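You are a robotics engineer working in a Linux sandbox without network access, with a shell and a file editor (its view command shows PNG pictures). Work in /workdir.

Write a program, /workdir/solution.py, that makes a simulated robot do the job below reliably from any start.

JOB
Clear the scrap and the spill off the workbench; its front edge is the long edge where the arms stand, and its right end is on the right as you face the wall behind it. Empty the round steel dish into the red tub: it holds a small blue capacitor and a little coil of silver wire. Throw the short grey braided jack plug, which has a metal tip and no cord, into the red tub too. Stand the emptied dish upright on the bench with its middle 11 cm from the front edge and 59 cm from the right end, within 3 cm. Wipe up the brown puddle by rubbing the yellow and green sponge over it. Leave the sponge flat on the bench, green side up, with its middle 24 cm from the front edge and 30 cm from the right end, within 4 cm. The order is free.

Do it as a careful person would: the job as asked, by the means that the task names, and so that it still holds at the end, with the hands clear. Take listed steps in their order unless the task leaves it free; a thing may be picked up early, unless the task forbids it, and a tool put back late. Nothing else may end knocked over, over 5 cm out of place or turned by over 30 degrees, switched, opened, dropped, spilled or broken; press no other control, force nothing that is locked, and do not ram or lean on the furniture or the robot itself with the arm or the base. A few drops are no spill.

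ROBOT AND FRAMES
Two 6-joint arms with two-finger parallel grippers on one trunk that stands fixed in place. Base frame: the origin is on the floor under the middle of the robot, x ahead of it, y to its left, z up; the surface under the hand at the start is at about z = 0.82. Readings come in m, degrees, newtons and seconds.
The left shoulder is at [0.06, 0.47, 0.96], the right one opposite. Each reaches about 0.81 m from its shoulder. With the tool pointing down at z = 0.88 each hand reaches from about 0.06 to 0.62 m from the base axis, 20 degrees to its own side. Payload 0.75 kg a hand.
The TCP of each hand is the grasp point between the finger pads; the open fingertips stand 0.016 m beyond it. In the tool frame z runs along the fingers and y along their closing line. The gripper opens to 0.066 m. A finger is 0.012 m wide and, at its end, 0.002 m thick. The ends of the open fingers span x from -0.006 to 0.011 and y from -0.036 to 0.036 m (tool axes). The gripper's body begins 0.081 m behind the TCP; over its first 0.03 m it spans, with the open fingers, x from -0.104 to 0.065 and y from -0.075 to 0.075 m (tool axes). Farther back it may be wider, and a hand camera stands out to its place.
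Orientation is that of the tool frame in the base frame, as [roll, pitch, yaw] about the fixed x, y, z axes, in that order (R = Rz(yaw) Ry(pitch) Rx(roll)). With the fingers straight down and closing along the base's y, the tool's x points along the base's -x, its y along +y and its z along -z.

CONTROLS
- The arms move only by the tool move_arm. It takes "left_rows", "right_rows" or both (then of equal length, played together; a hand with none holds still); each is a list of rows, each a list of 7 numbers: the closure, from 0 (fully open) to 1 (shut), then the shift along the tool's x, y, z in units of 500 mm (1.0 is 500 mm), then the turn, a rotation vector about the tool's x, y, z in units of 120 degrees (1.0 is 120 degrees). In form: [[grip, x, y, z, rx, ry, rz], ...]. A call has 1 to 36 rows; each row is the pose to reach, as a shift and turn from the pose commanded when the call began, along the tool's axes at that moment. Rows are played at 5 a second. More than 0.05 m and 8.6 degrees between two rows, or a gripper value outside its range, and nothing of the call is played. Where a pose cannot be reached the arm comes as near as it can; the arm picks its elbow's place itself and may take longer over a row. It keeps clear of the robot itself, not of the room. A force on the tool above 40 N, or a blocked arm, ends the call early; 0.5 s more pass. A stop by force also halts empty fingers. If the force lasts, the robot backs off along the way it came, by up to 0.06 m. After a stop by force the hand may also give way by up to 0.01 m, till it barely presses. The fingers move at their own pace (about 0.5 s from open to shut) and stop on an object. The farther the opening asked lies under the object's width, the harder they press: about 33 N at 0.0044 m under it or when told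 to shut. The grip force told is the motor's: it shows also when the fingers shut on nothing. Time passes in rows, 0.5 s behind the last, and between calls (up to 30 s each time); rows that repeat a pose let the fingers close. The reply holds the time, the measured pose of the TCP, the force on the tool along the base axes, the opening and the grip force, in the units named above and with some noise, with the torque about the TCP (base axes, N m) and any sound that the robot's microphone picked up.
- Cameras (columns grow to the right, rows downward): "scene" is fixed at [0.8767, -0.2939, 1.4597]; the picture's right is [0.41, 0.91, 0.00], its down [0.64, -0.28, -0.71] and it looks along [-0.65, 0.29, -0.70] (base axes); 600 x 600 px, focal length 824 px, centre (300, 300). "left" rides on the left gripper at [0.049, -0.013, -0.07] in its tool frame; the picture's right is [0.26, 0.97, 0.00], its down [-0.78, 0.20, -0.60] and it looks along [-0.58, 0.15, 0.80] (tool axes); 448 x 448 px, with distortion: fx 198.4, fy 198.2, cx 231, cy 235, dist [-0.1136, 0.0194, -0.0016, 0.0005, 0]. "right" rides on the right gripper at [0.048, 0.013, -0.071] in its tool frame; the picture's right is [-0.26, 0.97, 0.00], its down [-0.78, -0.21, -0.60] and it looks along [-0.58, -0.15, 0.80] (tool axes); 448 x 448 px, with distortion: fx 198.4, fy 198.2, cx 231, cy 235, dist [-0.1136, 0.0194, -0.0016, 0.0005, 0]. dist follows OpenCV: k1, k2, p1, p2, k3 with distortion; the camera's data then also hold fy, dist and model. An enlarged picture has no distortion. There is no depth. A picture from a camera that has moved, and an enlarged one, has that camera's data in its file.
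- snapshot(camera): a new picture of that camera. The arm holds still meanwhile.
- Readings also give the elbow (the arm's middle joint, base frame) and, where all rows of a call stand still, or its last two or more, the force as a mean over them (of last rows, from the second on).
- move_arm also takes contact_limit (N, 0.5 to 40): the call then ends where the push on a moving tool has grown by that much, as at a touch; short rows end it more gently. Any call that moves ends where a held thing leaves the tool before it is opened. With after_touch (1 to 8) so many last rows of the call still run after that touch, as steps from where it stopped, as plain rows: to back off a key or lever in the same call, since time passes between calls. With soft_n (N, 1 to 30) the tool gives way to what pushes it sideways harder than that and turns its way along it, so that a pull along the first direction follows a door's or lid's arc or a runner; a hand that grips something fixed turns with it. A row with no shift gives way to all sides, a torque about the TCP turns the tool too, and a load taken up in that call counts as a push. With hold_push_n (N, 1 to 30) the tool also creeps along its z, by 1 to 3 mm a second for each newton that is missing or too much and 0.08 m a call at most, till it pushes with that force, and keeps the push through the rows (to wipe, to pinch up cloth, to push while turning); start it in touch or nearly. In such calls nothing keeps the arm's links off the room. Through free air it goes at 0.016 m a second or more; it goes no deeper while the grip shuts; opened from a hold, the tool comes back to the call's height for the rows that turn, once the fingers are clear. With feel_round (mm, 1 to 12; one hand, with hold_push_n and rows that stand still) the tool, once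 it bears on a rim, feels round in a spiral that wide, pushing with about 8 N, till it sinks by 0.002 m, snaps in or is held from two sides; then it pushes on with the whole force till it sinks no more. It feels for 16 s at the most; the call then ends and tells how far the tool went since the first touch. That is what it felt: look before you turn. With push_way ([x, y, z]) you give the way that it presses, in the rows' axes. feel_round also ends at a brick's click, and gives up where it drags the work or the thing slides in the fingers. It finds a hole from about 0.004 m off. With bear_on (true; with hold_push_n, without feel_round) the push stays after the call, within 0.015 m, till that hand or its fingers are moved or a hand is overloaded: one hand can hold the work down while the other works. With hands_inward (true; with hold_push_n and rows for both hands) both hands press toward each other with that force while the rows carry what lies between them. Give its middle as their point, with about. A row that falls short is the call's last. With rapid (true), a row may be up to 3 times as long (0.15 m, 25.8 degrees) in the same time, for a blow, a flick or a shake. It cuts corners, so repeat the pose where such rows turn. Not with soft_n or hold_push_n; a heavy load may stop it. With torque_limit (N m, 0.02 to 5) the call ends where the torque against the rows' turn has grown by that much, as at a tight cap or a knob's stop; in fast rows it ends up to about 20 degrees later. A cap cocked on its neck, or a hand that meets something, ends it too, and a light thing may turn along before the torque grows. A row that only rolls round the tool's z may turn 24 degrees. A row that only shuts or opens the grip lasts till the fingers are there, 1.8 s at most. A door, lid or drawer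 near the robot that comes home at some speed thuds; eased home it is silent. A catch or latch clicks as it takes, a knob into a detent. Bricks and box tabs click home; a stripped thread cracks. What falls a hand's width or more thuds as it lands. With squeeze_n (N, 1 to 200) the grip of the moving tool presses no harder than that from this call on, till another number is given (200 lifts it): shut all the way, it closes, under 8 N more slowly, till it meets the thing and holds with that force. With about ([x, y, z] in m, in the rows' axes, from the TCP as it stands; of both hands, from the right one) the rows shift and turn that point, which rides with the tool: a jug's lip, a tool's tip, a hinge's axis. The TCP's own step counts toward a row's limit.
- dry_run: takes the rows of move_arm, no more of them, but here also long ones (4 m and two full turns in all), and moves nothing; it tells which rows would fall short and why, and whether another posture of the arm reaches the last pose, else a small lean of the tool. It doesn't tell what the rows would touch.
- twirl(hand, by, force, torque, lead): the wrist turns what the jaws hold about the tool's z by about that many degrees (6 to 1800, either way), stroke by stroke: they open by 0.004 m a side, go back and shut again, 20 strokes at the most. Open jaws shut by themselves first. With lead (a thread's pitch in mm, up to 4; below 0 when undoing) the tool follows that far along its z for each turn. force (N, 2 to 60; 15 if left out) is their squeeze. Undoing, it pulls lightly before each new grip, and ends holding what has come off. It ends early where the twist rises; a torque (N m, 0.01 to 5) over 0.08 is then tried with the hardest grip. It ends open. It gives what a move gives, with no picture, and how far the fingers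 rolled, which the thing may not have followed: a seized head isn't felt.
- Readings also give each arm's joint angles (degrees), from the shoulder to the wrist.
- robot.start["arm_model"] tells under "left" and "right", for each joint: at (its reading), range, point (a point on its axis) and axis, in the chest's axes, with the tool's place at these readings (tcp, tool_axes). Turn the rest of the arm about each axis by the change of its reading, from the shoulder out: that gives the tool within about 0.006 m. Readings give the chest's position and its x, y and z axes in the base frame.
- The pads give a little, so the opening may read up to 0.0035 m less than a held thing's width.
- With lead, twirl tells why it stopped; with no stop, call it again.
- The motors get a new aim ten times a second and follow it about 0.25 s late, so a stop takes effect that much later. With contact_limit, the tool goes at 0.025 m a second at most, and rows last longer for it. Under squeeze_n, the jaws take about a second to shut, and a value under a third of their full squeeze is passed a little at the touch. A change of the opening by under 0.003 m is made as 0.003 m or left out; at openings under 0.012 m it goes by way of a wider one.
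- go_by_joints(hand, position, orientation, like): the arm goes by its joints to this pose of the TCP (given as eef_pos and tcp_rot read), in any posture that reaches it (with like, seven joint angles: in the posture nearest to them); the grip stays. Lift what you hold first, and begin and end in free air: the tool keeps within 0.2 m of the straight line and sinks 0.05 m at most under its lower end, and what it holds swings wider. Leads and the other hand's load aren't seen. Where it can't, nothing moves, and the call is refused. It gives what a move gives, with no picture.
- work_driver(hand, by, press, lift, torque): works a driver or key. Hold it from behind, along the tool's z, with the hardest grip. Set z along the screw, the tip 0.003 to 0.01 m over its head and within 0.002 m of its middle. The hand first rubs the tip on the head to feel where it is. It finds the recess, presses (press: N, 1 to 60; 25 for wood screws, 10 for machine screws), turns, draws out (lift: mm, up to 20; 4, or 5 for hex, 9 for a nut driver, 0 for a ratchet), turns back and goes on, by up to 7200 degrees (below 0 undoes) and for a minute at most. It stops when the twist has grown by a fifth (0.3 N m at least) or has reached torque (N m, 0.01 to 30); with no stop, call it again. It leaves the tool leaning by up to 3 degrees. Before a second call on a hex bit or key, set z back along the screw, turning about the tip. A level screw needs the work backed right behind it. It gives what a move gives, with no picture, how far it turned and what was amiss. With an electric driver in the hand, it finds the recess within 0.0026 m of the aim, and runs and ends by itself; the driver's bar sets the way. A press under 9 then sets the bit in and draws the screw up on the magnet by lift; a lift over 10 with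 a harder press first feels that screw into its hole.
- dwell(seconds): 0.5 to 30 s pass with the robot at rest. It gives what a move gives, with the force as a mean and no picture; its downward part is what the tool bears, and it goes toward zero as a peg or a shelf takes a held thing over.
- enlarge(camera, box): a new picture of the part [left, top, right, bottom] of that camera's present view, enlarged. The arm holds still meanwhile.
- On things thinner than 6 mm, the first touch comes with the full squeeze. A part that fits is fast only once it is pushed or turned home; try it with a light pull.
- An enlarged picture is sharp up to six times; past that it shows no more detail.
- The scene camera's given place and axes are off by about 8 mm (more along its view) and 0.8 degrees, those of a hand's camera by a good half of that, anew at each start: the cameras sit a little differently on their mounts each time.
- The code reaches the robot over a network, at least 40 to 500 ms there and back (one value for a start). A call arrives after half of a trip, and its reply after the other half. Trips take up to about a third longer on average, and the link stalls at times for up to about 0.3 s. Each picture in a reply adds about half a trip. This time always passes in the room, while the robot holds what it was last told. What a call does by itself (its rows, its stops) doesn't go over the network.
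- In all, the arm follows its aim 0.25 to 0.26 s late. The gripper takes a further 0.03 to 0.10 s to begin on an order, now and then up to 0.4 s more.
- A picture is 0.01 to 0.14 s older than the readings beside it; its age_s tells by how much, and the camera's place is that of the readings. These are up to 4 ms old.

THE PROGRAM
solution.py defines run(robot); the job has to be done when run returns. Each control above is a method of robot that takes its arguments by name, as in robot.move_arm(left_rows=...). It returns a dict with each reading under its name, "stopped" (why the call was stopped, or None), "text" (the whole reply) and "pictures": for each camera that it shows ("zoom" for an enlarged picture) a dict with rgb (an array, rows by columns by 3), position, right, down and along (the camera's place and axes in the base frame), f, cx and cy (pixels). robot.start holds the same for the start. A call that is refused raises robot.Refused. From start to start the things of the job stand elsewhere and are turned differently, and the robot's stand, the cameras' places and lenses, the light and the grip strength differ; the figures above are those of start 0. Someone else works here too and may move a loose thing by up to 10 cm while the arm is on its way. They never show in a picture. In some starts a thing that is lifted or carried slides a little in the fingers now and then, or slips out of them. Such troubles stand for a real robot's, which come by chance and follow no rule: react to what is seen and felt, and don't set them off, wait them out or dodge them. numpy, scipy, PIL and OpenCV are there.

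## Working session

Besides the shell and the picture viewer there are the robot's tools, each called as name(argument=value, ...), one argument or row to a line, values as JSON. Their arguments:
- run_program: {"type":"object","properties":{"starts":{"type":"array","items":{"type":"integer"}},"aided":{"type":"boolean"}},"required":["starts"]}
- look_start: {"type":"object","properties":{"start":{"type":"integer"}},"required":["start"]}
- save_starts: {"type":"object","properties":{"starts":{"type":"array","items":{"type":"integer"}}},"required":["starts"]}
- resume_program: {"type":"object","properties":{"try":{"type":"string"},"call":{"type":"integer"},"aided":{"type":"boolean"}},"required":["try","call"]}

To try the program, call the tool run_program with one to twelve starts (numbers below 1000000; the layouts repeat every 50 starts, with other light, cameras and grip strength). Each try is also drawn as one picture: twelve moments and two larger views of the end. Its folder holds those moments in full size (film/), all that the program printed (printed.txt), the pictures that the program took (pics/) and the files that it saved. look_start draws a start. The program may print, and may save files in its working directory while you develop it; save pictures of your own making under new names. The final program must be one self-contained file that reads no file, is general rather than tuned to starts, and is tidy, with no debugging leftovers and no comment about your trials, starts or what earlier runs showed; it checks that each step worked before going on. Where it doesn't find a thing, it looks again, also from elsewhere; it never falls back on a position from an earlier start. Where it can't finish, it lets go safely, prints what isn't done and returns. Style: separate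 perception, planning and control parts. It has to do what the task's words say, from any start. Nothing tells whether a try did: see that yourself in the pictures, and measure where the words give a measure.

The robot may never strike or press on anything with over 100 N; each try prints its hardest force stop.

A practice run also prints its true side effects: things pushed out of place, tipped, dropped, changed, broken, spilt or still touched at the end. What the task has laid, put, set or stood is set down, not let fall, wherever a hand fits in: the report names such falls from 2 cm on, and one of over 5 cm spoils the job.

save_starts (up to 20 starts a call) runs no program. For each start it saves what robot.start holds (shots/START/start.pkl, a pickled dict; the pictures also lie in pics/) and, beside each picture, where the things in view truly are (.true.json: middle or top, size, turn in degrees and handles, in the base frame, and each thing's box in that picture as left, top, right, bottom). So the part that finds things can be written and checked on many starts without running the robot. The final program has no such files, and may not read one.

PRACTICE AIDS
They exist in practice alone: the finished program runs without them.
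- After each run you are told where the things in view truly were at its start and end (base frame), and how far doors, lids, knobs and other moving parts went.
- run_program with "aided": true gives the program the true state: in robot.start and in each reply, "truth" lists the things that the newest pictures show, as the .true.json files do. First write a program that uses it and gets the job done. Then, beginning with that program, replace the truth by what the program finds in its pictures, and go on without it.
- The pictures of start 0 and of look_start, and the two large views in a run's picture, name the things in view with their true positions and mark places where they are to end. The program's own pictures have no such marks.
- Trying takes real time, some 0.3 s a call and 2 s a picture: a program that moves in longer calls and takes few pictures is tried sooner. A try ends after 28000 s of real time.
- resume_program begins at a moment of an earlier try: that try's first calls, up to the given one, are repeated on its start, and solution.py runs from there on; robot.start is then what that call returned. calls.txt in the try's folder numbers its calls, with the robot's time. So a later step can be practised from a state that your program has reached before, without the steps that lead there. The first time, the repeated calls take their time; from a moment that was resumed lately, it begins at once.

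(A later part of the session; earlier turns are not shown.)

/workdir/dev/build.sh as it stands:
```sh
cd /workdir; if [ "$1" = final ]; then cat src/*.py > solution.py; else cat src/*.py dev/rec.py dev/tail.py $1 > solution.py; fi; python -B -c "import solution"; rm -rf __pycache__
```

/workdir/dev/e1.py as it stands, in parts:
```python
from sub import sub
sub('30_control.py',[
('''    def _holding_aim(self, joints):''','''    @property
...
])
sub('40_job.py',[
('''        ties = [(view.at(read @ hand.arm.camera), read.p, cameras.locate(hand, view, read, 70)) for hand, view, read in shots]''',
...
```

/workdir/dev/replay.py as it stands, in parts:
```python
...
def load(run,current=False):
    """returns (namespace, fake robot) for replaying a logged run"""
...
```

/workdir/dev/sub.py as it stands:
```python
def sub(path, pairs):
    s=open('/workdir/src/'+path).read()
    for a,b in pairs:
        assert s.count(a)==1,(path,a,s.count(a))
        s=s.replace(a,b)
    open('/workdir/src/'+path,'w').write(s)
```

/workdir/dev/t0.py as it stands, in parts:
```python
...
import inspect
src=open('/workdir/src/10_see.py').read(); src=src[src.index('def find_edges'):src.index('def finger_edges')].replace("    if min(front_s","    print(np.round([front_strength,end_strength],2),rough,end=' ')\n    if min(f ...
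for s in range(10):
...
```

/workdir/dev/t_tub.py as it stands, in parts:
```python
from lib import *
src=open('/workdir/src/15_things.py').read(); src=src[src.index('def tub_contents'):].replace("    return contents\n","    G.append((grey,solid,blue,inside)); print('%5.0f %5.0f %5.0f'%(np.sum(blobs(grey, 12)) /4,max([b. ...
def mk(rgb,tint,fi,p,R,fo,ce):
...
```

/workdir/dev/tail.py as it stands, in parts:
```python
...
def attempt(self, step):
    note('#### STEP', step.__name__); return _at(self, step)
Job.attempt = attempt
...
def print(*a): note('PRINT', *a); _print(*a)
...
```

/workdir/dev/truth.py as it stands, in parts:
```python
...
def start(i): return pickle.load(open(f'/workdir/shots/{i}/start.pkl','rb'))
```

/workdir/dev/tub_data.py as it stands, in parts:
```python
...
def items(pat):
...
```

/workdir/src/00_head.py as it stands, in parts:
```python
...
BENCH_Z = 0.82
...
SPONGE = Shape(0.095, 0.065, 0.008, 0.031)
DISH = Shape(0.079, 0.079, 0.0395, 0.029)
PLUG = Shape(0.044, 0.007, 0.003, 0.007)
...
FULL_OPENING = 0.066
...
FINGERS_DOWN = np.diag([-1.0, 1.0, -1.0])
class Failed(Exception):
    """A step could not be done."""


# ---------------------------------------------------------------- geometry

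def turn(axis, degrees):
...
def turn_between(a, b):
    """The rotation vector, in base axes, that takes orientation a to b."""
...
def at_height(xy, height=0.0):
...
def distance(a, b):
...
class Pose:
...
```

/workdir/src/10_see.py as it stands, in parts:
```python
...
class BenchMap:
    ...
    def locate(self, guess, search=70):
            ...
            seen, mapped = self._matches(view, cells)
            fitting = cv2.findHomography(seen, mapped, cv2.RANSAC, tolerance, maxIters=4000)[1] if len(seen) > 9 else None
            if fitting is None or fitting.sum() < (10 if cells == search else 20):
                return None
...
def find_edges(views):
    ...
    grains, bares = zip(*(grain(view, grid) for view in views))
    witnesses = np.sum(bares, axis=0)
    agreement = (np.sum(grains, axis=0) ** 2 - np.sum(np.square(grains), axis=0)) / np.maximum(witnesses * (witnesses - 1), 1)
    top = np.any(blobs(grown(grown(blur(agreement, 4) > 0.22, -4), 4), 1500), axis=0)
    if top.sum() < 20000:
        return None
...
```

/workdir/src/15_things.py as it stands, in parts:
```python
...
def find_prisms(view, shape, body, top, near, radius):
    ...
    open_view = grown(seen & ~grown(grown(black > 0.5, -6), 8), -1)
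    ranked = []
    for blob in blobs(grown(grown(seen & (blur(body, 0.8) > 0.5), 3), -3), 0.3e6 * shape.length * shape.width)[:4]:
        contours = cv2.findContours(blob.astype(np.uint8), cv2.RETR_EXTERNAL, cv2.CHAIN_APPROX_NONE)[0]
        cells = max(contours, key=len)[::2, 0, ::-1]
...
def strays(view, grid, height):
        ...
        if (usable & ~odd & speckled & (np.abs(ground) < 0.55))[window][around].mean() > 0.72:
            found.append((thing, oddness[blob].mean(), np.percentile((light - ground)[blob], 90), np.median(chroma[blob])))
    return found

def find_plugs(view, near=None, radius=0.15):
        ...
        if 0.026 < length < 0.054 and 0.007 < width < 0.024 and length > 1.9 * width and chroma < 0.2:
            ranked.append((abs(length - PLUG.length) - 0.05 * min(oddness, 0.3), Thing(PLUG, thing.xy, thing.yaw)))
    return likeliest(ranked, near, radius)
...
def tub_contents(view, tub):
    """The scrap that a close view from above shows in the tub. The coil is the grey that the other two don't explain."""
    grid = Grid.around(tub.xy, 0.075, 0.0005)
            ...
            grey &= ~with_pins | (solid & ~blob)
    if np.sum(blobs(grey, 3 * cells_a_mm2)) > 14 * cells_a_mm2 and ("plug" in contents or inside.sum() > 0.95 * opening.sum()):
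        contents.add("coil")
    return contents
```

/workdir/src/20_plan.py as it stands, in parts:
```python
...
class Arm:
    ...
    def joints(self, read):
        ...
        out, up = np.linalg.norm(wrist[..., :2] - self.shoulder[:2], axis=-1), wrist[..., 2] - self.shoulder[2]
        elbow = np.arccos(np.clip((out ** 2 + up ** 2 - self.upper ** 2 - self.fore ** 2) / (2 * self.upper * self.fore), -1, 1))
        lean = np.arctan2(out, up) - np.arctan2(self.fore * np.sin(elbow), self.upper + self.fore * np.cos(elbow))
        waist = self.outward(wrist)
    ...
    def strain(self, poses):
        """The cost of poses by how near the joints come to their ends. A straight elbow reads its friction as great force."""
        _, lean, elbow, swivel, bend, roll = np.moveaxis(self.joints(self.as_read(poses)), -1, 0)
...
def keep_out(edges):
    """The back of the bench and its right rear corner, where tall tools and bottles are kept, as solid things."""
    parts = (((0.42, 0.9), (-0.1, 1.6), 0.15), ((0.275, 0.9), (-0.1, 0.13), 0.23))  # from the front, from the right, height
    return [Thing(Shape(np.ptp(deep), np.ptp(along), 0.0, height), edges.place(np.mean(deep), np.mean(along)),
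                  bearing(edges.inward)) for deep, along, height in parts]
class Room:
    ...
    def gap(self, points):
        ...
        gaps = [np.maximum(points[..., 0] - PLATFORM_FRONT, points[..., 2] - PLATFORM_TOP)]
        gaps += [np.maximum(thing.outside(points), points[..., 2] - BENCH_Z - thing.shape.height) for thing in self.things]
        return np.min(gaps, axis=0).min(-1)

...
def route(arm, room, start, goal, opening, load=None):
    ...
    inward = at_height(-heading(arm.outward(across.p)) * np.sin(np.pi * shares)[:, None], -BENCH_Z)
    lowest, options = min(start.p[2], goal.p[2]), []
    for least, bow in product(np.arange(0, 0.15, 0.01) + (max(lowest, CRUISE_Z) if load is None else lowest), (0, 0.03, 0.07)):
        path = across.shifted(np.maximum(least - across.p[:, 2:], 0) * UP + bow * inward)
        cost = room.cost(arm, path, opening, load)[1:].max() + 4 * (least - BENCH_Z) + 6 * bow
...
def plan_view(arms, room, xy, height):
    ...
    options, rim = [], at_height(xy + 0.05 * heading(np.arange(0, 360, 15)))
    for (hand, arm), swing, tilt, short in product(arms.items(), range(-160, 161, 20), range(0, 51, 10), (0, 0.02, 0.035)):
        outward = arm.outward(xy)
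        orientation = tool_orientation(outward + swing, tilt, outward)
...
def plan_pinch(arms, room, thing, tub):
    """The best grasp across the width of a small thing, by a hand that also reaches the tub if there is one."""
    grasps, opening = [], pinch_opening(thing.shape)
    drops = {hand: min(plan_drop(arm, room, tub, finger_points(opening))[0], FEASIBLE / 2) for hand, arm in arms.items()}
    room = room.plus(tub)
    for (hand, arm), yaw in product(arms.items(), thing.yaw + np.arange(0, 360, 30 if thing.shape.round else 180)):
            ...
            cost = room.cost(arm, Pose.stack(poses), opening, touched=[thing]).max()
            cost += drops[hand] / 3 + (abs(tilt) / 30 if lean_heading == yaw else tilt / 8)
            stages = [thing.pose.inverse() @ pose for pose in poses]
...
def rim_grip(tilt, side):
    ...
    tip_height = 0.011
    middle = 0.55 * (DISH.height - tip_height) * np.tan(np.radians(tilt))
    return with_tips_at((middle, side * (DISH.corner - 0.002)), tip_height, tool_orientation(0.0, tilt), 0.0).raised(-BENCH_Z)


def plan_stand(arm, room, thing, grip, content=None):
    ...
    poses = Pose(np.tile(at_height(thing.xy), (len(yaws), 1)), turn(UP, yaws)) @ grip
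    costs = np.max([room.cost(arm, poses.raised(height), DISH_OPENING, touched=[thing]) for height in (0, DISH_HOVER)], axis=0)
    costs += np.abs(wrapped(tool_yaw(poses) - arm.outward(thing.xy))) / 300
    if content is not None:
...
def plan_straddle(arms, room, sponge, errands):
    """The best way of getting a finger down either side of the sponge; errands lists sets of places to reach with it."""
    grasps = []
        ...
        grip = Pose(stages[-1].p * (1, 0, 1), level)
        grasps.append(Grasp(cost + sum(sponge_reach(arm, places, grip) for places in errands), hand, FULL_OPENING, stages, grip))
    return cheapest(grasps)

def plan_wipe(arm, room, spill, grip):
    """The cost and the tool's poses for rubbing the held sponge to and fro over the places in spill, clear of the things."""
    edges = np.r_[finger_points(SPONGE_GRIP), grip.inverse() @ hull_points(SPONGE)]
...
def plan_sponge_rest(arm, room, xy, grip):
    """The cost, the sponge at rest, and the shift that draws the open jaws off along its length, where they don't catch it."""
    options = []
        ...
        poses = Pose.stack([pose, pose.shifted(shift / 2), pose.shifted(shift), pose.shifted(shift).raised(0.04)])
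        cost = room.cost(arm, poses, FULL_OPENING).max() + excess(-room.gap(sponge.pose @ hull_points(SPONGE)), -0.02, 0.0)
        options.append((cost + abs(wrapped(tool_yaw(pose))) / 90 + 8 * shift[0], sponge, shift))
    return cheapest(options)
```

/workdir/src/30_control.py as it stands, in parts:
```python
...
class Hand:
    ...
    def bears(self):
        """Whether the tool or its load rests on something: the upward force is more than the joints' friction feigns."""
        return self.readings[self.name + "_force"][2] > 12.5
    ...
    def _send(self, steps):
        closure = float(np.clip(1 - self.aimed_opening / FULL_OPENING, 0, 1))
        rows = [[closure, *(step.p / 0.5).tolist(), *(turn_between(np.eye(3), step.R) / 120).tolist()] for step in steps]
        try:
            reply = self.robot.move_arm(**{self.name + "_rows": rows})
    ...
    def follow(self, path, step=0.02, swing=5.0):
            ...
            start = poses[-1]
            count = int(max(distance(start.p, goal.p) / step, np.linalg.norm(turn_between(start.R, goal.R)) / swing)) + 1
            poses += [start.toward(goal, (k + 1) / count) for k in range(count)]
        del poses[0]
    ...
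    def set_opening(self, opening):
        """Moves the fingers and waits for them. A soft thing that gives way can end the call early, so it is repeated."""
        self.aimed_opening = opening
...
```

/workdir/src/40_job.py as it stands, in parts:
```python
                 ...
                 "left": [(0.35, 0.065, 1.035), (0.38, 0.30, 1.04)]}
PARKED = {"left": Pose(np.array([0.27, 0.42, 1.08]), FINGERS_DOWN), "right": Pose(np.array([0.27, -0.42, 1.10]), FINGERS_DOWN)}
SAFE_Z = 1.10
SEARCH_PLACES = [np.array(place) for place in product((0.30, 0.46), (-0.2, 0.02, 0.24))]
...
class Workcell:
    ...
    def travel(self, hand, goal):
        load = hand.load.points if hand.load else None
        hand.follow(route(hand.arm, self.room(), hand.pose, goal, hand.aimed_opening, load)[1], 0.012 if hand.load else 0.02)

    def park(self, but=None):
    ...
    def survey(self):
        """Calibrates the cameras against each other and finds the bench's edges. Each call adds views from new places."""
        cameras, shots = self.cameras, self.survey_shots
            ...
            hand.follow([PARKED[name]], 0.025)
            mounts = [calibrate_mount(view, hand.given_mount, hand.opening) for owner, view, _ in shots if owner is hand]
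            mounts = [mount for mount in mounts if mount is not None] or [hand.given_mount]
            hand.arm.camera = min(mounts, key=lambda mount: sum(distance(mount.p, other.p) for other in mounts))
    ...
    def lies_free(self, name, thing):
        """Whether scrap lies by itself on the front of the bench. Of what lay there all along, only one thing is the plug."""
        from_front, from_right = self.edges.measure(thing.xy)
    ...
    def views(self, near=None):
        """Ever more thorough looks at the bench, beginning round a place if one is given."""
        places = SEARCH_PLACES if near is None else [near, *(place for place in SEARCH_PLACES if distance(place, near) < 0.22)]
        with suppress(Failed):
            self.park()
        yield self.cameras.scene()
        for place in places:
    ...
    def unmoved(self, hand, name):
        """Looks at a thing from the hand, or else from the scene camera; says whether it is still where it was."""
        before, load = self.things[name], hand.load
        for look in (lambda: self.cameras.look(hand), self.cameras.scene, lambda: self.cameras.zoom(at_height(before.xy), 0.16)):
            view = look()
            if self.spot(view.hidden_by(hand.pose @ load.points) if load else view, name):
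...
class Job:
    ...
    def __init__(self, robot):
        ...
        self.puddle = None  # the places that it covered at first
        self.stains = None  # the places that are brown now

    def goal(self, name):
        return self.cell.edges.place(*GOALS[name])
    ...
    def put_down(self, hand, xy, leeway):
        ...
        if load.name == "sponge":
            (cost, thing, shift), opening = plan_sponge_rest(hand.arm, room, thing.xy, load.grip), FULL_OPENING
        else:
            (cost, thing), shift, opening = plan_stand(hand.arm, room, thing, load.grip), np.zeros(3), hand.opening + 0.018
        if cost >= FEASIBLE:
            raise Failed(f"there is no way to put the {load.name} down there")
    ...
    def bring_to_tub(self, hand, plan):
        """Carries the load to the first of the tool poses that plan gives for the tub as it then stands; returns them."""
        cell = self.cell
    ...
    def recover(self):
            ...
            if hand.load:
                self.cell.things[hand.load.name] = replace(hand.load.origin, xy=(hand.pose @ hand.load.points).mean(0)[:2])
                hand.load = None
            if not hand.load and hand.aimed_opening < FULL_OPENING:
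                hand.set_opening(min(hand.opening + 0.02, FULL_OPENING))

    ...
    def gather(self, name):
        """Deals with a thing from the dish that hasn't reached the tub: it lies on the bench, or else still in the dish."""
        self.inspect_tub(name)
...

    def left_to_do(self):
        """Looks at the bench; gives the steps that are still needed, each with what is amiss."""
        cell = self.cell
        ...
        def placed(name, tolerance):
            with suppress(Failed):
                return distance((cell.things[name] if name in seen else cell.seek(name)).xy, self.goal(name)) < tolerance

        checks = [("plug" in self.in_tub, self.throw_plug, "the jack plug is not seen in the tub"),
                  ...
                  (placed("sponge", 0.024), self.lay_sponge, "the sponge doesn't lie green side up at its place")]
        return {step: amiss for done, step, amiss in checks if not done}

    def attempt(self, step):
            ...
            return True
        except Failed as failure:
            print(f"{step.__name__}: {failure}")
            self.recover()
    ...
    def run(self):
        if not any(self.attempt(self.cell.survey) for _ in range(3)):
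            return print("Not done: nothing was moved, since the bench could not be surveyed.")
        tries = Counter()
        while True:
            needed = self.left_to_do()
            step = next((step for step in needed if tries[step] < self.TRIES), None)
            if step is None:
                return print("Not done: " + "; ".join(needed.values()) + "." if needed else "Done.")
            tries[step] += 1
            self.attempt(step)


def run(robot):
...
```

```bash
cd /workdir/dev; cat > e2.py <<'E'
from sub import sub
sub('00_head.py',[
('''    """A step could not be done."""
''','''    """A step could not be done."""


TROUBLES = (Failed, ValueError, cv2.error)  # a fit can also break down on a poor picture
'''),
])
sub('10_see.py',[
('''            fitting = cv2.findHomography(seen, mapped, cv2.RANSAC, tolerance, maxIters=4000)[1] if len(seen) > 9 else None
''','''            if len(seen) < 10:
                return None
            fitting = cv2.findHomography(seen, mapped, cv2.RANSAC, tolerance, maxIters=4000)[1]
'''),
('''    witnesses = np.sum(bares, axis=0)
    agreement = (np.sum(grains, axis=0) ** 2 - np.sum(np.square(grains), axis=0)) / np.maximum(witnesses * (witnesses - 1), 1)
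''','''    witnesses = np.sum(bares, axis=0)
    pairs = np.maximum(witnesses * (witnesses - 1), 1)
    agreement = (np.sum(grains, axis=0) ** 2 - np.sum(np.square(grains), axis=0)) / pairs
'''),
])
sub('15_things.py',[
('''            found.append((thing, oddness[blob].mean(), np.percentile((light - ground)[blob], 90), np.median(chroma[blob])))
''','''            gleam = np.percentile((light - ground)[blob], 90)
            found.append((thing, oddness[blob].mean(), gleam, np.median(chroma[blob])))
'''),
('''    ranked = []
    for thing, oddness, _, chroma in strays(view, search_grid(near, radius + 0.04, 0.0005 if fine else 0.001), PLUG.height / 2):
''','''    grid = search_grid(near, radius + 0.04, 0.0005 if fine else 0.001)
    ranked = []
    for thing, contrast, _, chroma in strays(view, grid, PLUG.height / 2):
'''),
('0.05 * min(oddness, 0.3)','0.05 * min(contrast, 0.3)'),
('''"""The scrap that a close view from above shows in the tub. The coil is the grey that the other two don't explain."""''',
 '''"""The scrap that a close view from above shows in the tub. The coil is the grey that the others don't explain."""'''),
('''    if np.sum(blobs(grey, 3 * cells_a_mm2)) > 14 * cells_a_mm2 and ("plug" in contents or inside.sum() > 0.95 * opening.sum()):
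''','''    may_be_plug = "plug" not in contents and inside.sum() <= 0.95 * opening.sum()
    if np.sum(blobs(grey, 3 * cells_a_mm2)) > 14 * cells_a_mm2 and not may_be_plug:
'''),
])
sub('20_plan.py',[
('''        elbow = np.arccos(np.clip((out ** 2 + up ** 2 - self.upper ** 2 - self.fore ** 2) / (2 * self.upper * self.fore), -1, 1))
''','''        cosine = (out ** 2 + up ** 2 - self.upper ** 2 - self.fore ** 2) / (2 * self.upper * self.fore)
        elbow = np.arccos(np.clip(cosine, -1, 1))
'''),
('''"""The cost of poses by how near the joints come to their ends. A straight elbow reads its friction as great force."""''',
 '''"""The cost of poses by how near the joints come to their ends. A straight elbow reads friction as force."""'''),
('''    parts = (((0.42, 0.9), (-0.1, 1.6), 0.15), ((0.275, 0.9), (-0.1, 0.13), 0.23))  # from the front, from the right, height
''','''    parts = [((0.42, 0.9), (-0.1, 1.6), 0.15),  # from the front edge, from the right end, height
             ((0.275, 0.9), (-0.1, 0.13), 0.23)]
'''),
('''        gaps += [np.maximum(thing.outside(points), points[..., 2] - BENCH_Z - thing.shape.height) for thing in self.things]
''','''        for thing in self.things:
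            gaps.append(np.maximum(thing.outside(points), points[..., 2] - BENCH_Z - thing.shape.height))
'''),
('''    lowest, options = min(start.p[2], goal.p[2]), []
    for least, bow in product(np.arange(0, 0.15, 0.01) + (max(lowest, CRUISE_Z) if load is None else lowest), (0, 0.03, 0.07)):
''','''    lowest = max(min(start.p[2], goal.p[2]), CRUISE_Z if load is None else BENCH_Z)
    options = []
    for least, bow in product(lowest + np.arange(0, 0.15, 0.01), (0, 0.03, 0.07)):
'''),
('''    for (hand, arm), swing, tilt, short in product(arms.items(), range(-160, 161, 20), range(0, 51, 10), (0, 0.02, 0.035)):
''','''    ways = product(range(-160, 161, 20), range(0, 51, 10), (0, 0.02, 0.035))
    for (hand, arm), (swing, tilt, short) in product(arms.items(), ways):
'''),
('''    drops = {hand: min(plan_drop(arm, room, tub, finger_points(opening))[0], FEASIBLE / 2) for hand, arm in arms.items()}
''','''    drops = {hand: plan_drop(arm, room, tub, finger_points(opening))[0] for hand, arm in arms.items()}
'''),
('''cost += drops[hand] / 3 + (''','''cost += min(drops[hand], FEASIBLE / 2) / 3 + ('''),
('''"""The best grasp across the width of a small thing, by a hand that also reaches the tub if there is one."""''',
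 '''"""The best grasp across the width of a small thing, if possible by a hand that also reaches the tub."""'''),
('''    middle = 0.55 * (DISH.height - tip_height) * np.tan(np.radians(tilt))
    return with_tips_at((middle, side * (DISH.corner - 0.002)), tip_height, tool_orientation(0.0, tilt), 0.0).raised(-BENCH_Z)
''','''    place = (0.55 * (DISH.height - tip_height) * np.tan(np.radians(tilt)), side * (DISH.corner - 0.002))
    return with_tips_at(place, tip_height, tool_orientation(0.0, tilt), 0.0).raised(-BENCH_Z)
'''),
('''    costs = np.max([room.cost(arm, poses.raised(height), DISH_OPENING, touched=[thing]) for height in (0, DISH_HOVER)], axis=0)
''','''    costs = np.maximum(*(room.cost(arm, poses.raised(up), DISH_OPENING, touched=[thing]) for up in (0, DISH_HOVER)))
'''),
('''"""The best way of getting a finger down either side of the sponge; errands lists sets of places to reach with it."""''',
 '''"""The best way of getting a finger down either side of the sponge; errands are sets of places to reach with it."""'''),
('''        grasps.append(Grasp(cost + sum(sponge_reach(arm, places, grip) for places in errands), hand, FULL_OPENING, stages, grip))
''','''        cost += sum(sponge_reach(arm, places, grip) for places in errands)
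        grasps.append(Grasp(cost, hand, FULL_OPENING, stages, grip))
'''),
('''"""The cost and the tool's poses for rubbing the held sponge to and fro over the places in spill, clear of the things."""''',
 '''"""The cost and the tool's poses for rubbing the held sponge to and fro over the places in spill."""'''),
('''"""The cost, the sponge at rest, and the shift that draws the open jaws off along its length, where they don't catch it."""''',
 '''"""The cost, the sponge at rest, and the shift that draws the open jaws off along its length."""'''),
('''        cost = room.cost(arm, poses, FULL_OPENING).max() + excess(-room.gap(sponge.pose @ hull_points(SPONGE)), -0.02, 0.0)
''','''        gap = room.gap(sponge.pose @ hull_points(SPONGE))
        cost = room.cost(arm, poses, FULL_OPENING).max() + excess(-gap, -0.02, 0.0)
'''),
])
sub('30_control.py',[
('''"""Whether the tool or its load rests on something: the upward force is more than the joints' friction feigns."""''',
 '''"""Whether the tool or its load rests on something: the upward force is more than the joints' friction."""'''),
('''        rows = [[closure, *(step.p / 0.5).tolist(), *(turn_between(np.eye(3), step.R) / 120).tolist()] for step in steps]
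''','''        rows = [np.r_[closure, step.p / 0.5, turn_between(np.eye(3), step.R) / 120].tolist() for step in steps]
'''),
('''            count = int(max(distance(start.p, goal.p) / step, np.linalg.norm(turn_between(start.R, goal.R)) / swing)) + 1
''','''            angle = np.linalg.norm(turn_between(start.R, goal.R))
            count = int(max(distance(start.p, goal.p) / step, angle / swing)) + 1
'''),
('''"""Moves the fingers and waits for them. A soft thing that gives way can end the call early, so it is repeated."""''',
 '''"""Moves the fingers and waits for them. A soft thing that gives way can end the call, so it is repeated."""'''),
])
sub('40_job.py',[
('''PARKED = {"left": Pose(np.array([0.27, 0.42, 1.08]), FINGERS_DOWN), "right":''','''PARKED = {"left": Pose(np.array([0.27, 0.42, 1.08]), FINGERS_DOWN),
          "right":'''),
('''        hand.follow(route(hand.arm, self.room(), hand.pose, goal, hand.aimed_opening, load)[1], 0.012 if hand.load else 0.02)
''','''        _, path = route(hand.arm, self.room(), hand.pose, goal, hand.aimed_opening, load)
        hand.follow(path, 0.012 if hand.load else 0.02)
'''),
('''"""Calibrates the cameras against each other and finds the bench's edges. Each call adds views from new places."""''',
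 '''"""Calibrates the cameras against each other and finds the bench's edges. Each call adds new views."""'''),
('''            mounts = [calibrate_mount(view, hand.given_mount, hand.opening) for owner, view, _ in shots if owner is hand]
''','''            views = [view for owner, view, _ in shots if owner is hand]
            mounts = [calibrate_mount(view, hand.given_mount, hand.opening) for view in views]
'''),
('''"""Whether scrap lies by itself on the front of the bench. Of what lay there all along, only one thing is the plug."""''',
 '''"""Whether scrap lies by itself on the front of the bench. Of what lay there at first, only the plug counts."""'''),
('''        places = SEARCH_PLACES if near is None else [near, *(place for place in SEARCH_PLACES if distance(place, near) < 0.22)]
''','''        places = SEARCH_PLACES
        if near is not None:
            places = [near, *(place for place in places if distance(place, near) < 0.22)]
'''),
('''        before, load = self.things[name], hand.load
        for look in (lambda: self.cameras.look(hand), self.cameras.scene, lambda: self.cameras.zoom(at_height(before.xy), 0.16)):
''','''        cameras, before, load = self.cameras, self.things[name], hand.load
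        for look in (lambda: cameras.look(hand), cameras.scene, lambda: cameras.zoom(at_height(before.xy), 0.16)):
'''),
('''            (cost, thing, shift), opening = plan_sponge_rest(hand.arm, room, thing.xy, load.grip), FULL_OPENING
        else:
            (cost, thing), shift, opening = plan_stand(hand.arm, room, thing, load.grip), np.zeros(3), hand.opening + 0.018
''','''            cost, thing, shift = plan_sponge_rest(hand.arm, room, thing.xy, load.grip)
            opening = FULL_OPENING
        else:
            cost, thing = plan_stand(hand.arm, room, thing, load.grip)
            shift, opening = np.zeros(3), hand.opening + 0.018
'''),
('''"""Carries the load to the first of the tool poses that plan gives for the tub as it then stands; returns them."""''',
 '''"""Plans the tool's poses for the tub as it then stands, carries the load to the first, and returns them."""'''),
('''                with suppress(Failed):
                    if hand.load and hand.holds:''','''                with suppress(*TROUBLES):
                    if hand.load and hand.holds:'''),
('''                self.cell.things[hand.load.name] = replace(hand.load.origin, xy=(hand.pose @ hand.load.points).mean(0)[:2])
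                hand.load = None
            if not hand.load and hand.aimed_opening < FULL_OPENING:
''','''                below = (hand.pose @ hand.load.points).mean(0)[:2]
                self.cell.things[hand.load.name], hand.load = replace(hand.load.origin, xy=below), None
            if hand.aimed_opening < FULL_OPENING:
'''),
('''"""Deals with a thing from the dish that hasn't reached the tub: it lies on the bench, or else still in the dish."""''',
 '''"""Deals with a thing from the dish that isn't in the tub: it lies on the bench, or else still in the dish."""'''),
('''                return distance((cell.things[name] if name in seen else cell.seek(name)).xy, self.goal(name)) < tolerance
''','''                thing = cell.things[name] if name in seen else cell.seek(name)
                return distance(thing.xy, self.goal(name)) < tolerance
'''),
('''    def left_to_do(self):
        """Looks at the bench; gives the steps that are still needed, each with what is amiss."""''','''    def review(self):
        """Looks at the bench and notes the steps that are still needed."""'''),
('''        return {step: amiss for done, step, amiss in checks if not done}
''','''        self.needed = {step: amiss for done, step, amiss in checks if not done}
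'''),
('''        except Failed as failure:
            print(f"{step.__name__}: {failure}")''','''        except TROUBLES as trouble:
            print(f"{step.__name__}: {trouble}")'''),
('''        if not any(self.attempt(self.cell.survey) for _ in range(3)):
            return print("Not done: nothing was moved, since the bench could not be surveyed.")
        tries = Counter()
        while True:
            needed = self.left_to_do()
            step = next((step for step in needed if tries[step] < self.TRIES), None)
            if step is None:
                return print("Not done: " + "; ".join(needed.values()) + "." if needed else "Done.")
            tries[step] += 1
            self.attempt(step)
''','''        tries = Counter()
        surveyed = any(self.attempt(self.cell.survey) for _ in range(3))
        while surveyed and any(self.attempt(self.review) for _ in range(3)):
            step = next((step for step in self.needed if tries[step] < self.TRIES), None)
            if step is None:
                break
            tries[step] += 1
            self.attempt(step)
        print(f"Not done: {'; '.join(self.needed.values())}." if self.needed else "Done.")
'''),
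('''        self.stains = None  # the places that are brown now
''','''        self.stains = None  # the places that are brown now
        self.needed = {self.cell.survey: "the whole job, since the bench could not be surveyed"}  # with what is amiss
'''),
])
E
python e2.py; cd ..; sed -i "s/note('#### STEP', step.__name__); return/step.__name__ != 'review' and note('#### STEP', step.__name__); return/" dev/tail.py; sh dev/build.sh final; awk 'length>120{print FNR": "$0}' solution.py; python - <<'E'
import re,ast
s=open('/workdir/solution.py').read()
print(len(s.splitlines()), [m.start() for m in re.finditer(r'\n\n\n\n',s)], [s[m.start()-30:m.end()+40] for m in re.finditer(r'[^\n]\n\n?# -----',s)])
t=ast.parse(s)
names=set()
for n in ast.walk(t):
    if isinstance(n,(ast.FunctionDef,ast.ClassDef)): names.add(n.name)
    if isinstance(n,ast.Name) and isinstance(n.ctx,ast.Store): names.add(n.id)
    if isinstance(n,ast.arg): names.add(n.arg)
    if isinstance(n,(ast.Import,ast.ImportFrom)): names|={a.asname or a.name for a in n.names}
print([n for n in names if len(re.findall(r'\b%s\b'%n,s))<2])
for f in ast.walk(t):
    if isinstance(f,ast.FunctionDef):
        st={n.id for n in ast.walk(f) if isinstance(n,ast.Name) and isinstance(n.ctx,ast.Store)}|{a.arg for a in f.args.args}
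        ld={n.id for n in ast.walk(f) if isinstance(n,ast.Name) and isinstance(n.ctx,ast.Load)}
        if st-ld-{'_','self'}: print(f.name,st-ld)
E
```

```text
1821 [] ['add("coil")\n    return contents\n\n# ---------------------------------------------']
['__getitem__', '__matmul__']
```

```bash
cd /workdir; sed -i '1i\\' src/20_plan.py; head -4 src/20_plan.py; sh dev/build.sh
```

```text
# ---------------------------------------------------------------- planning: reach and clearance
```

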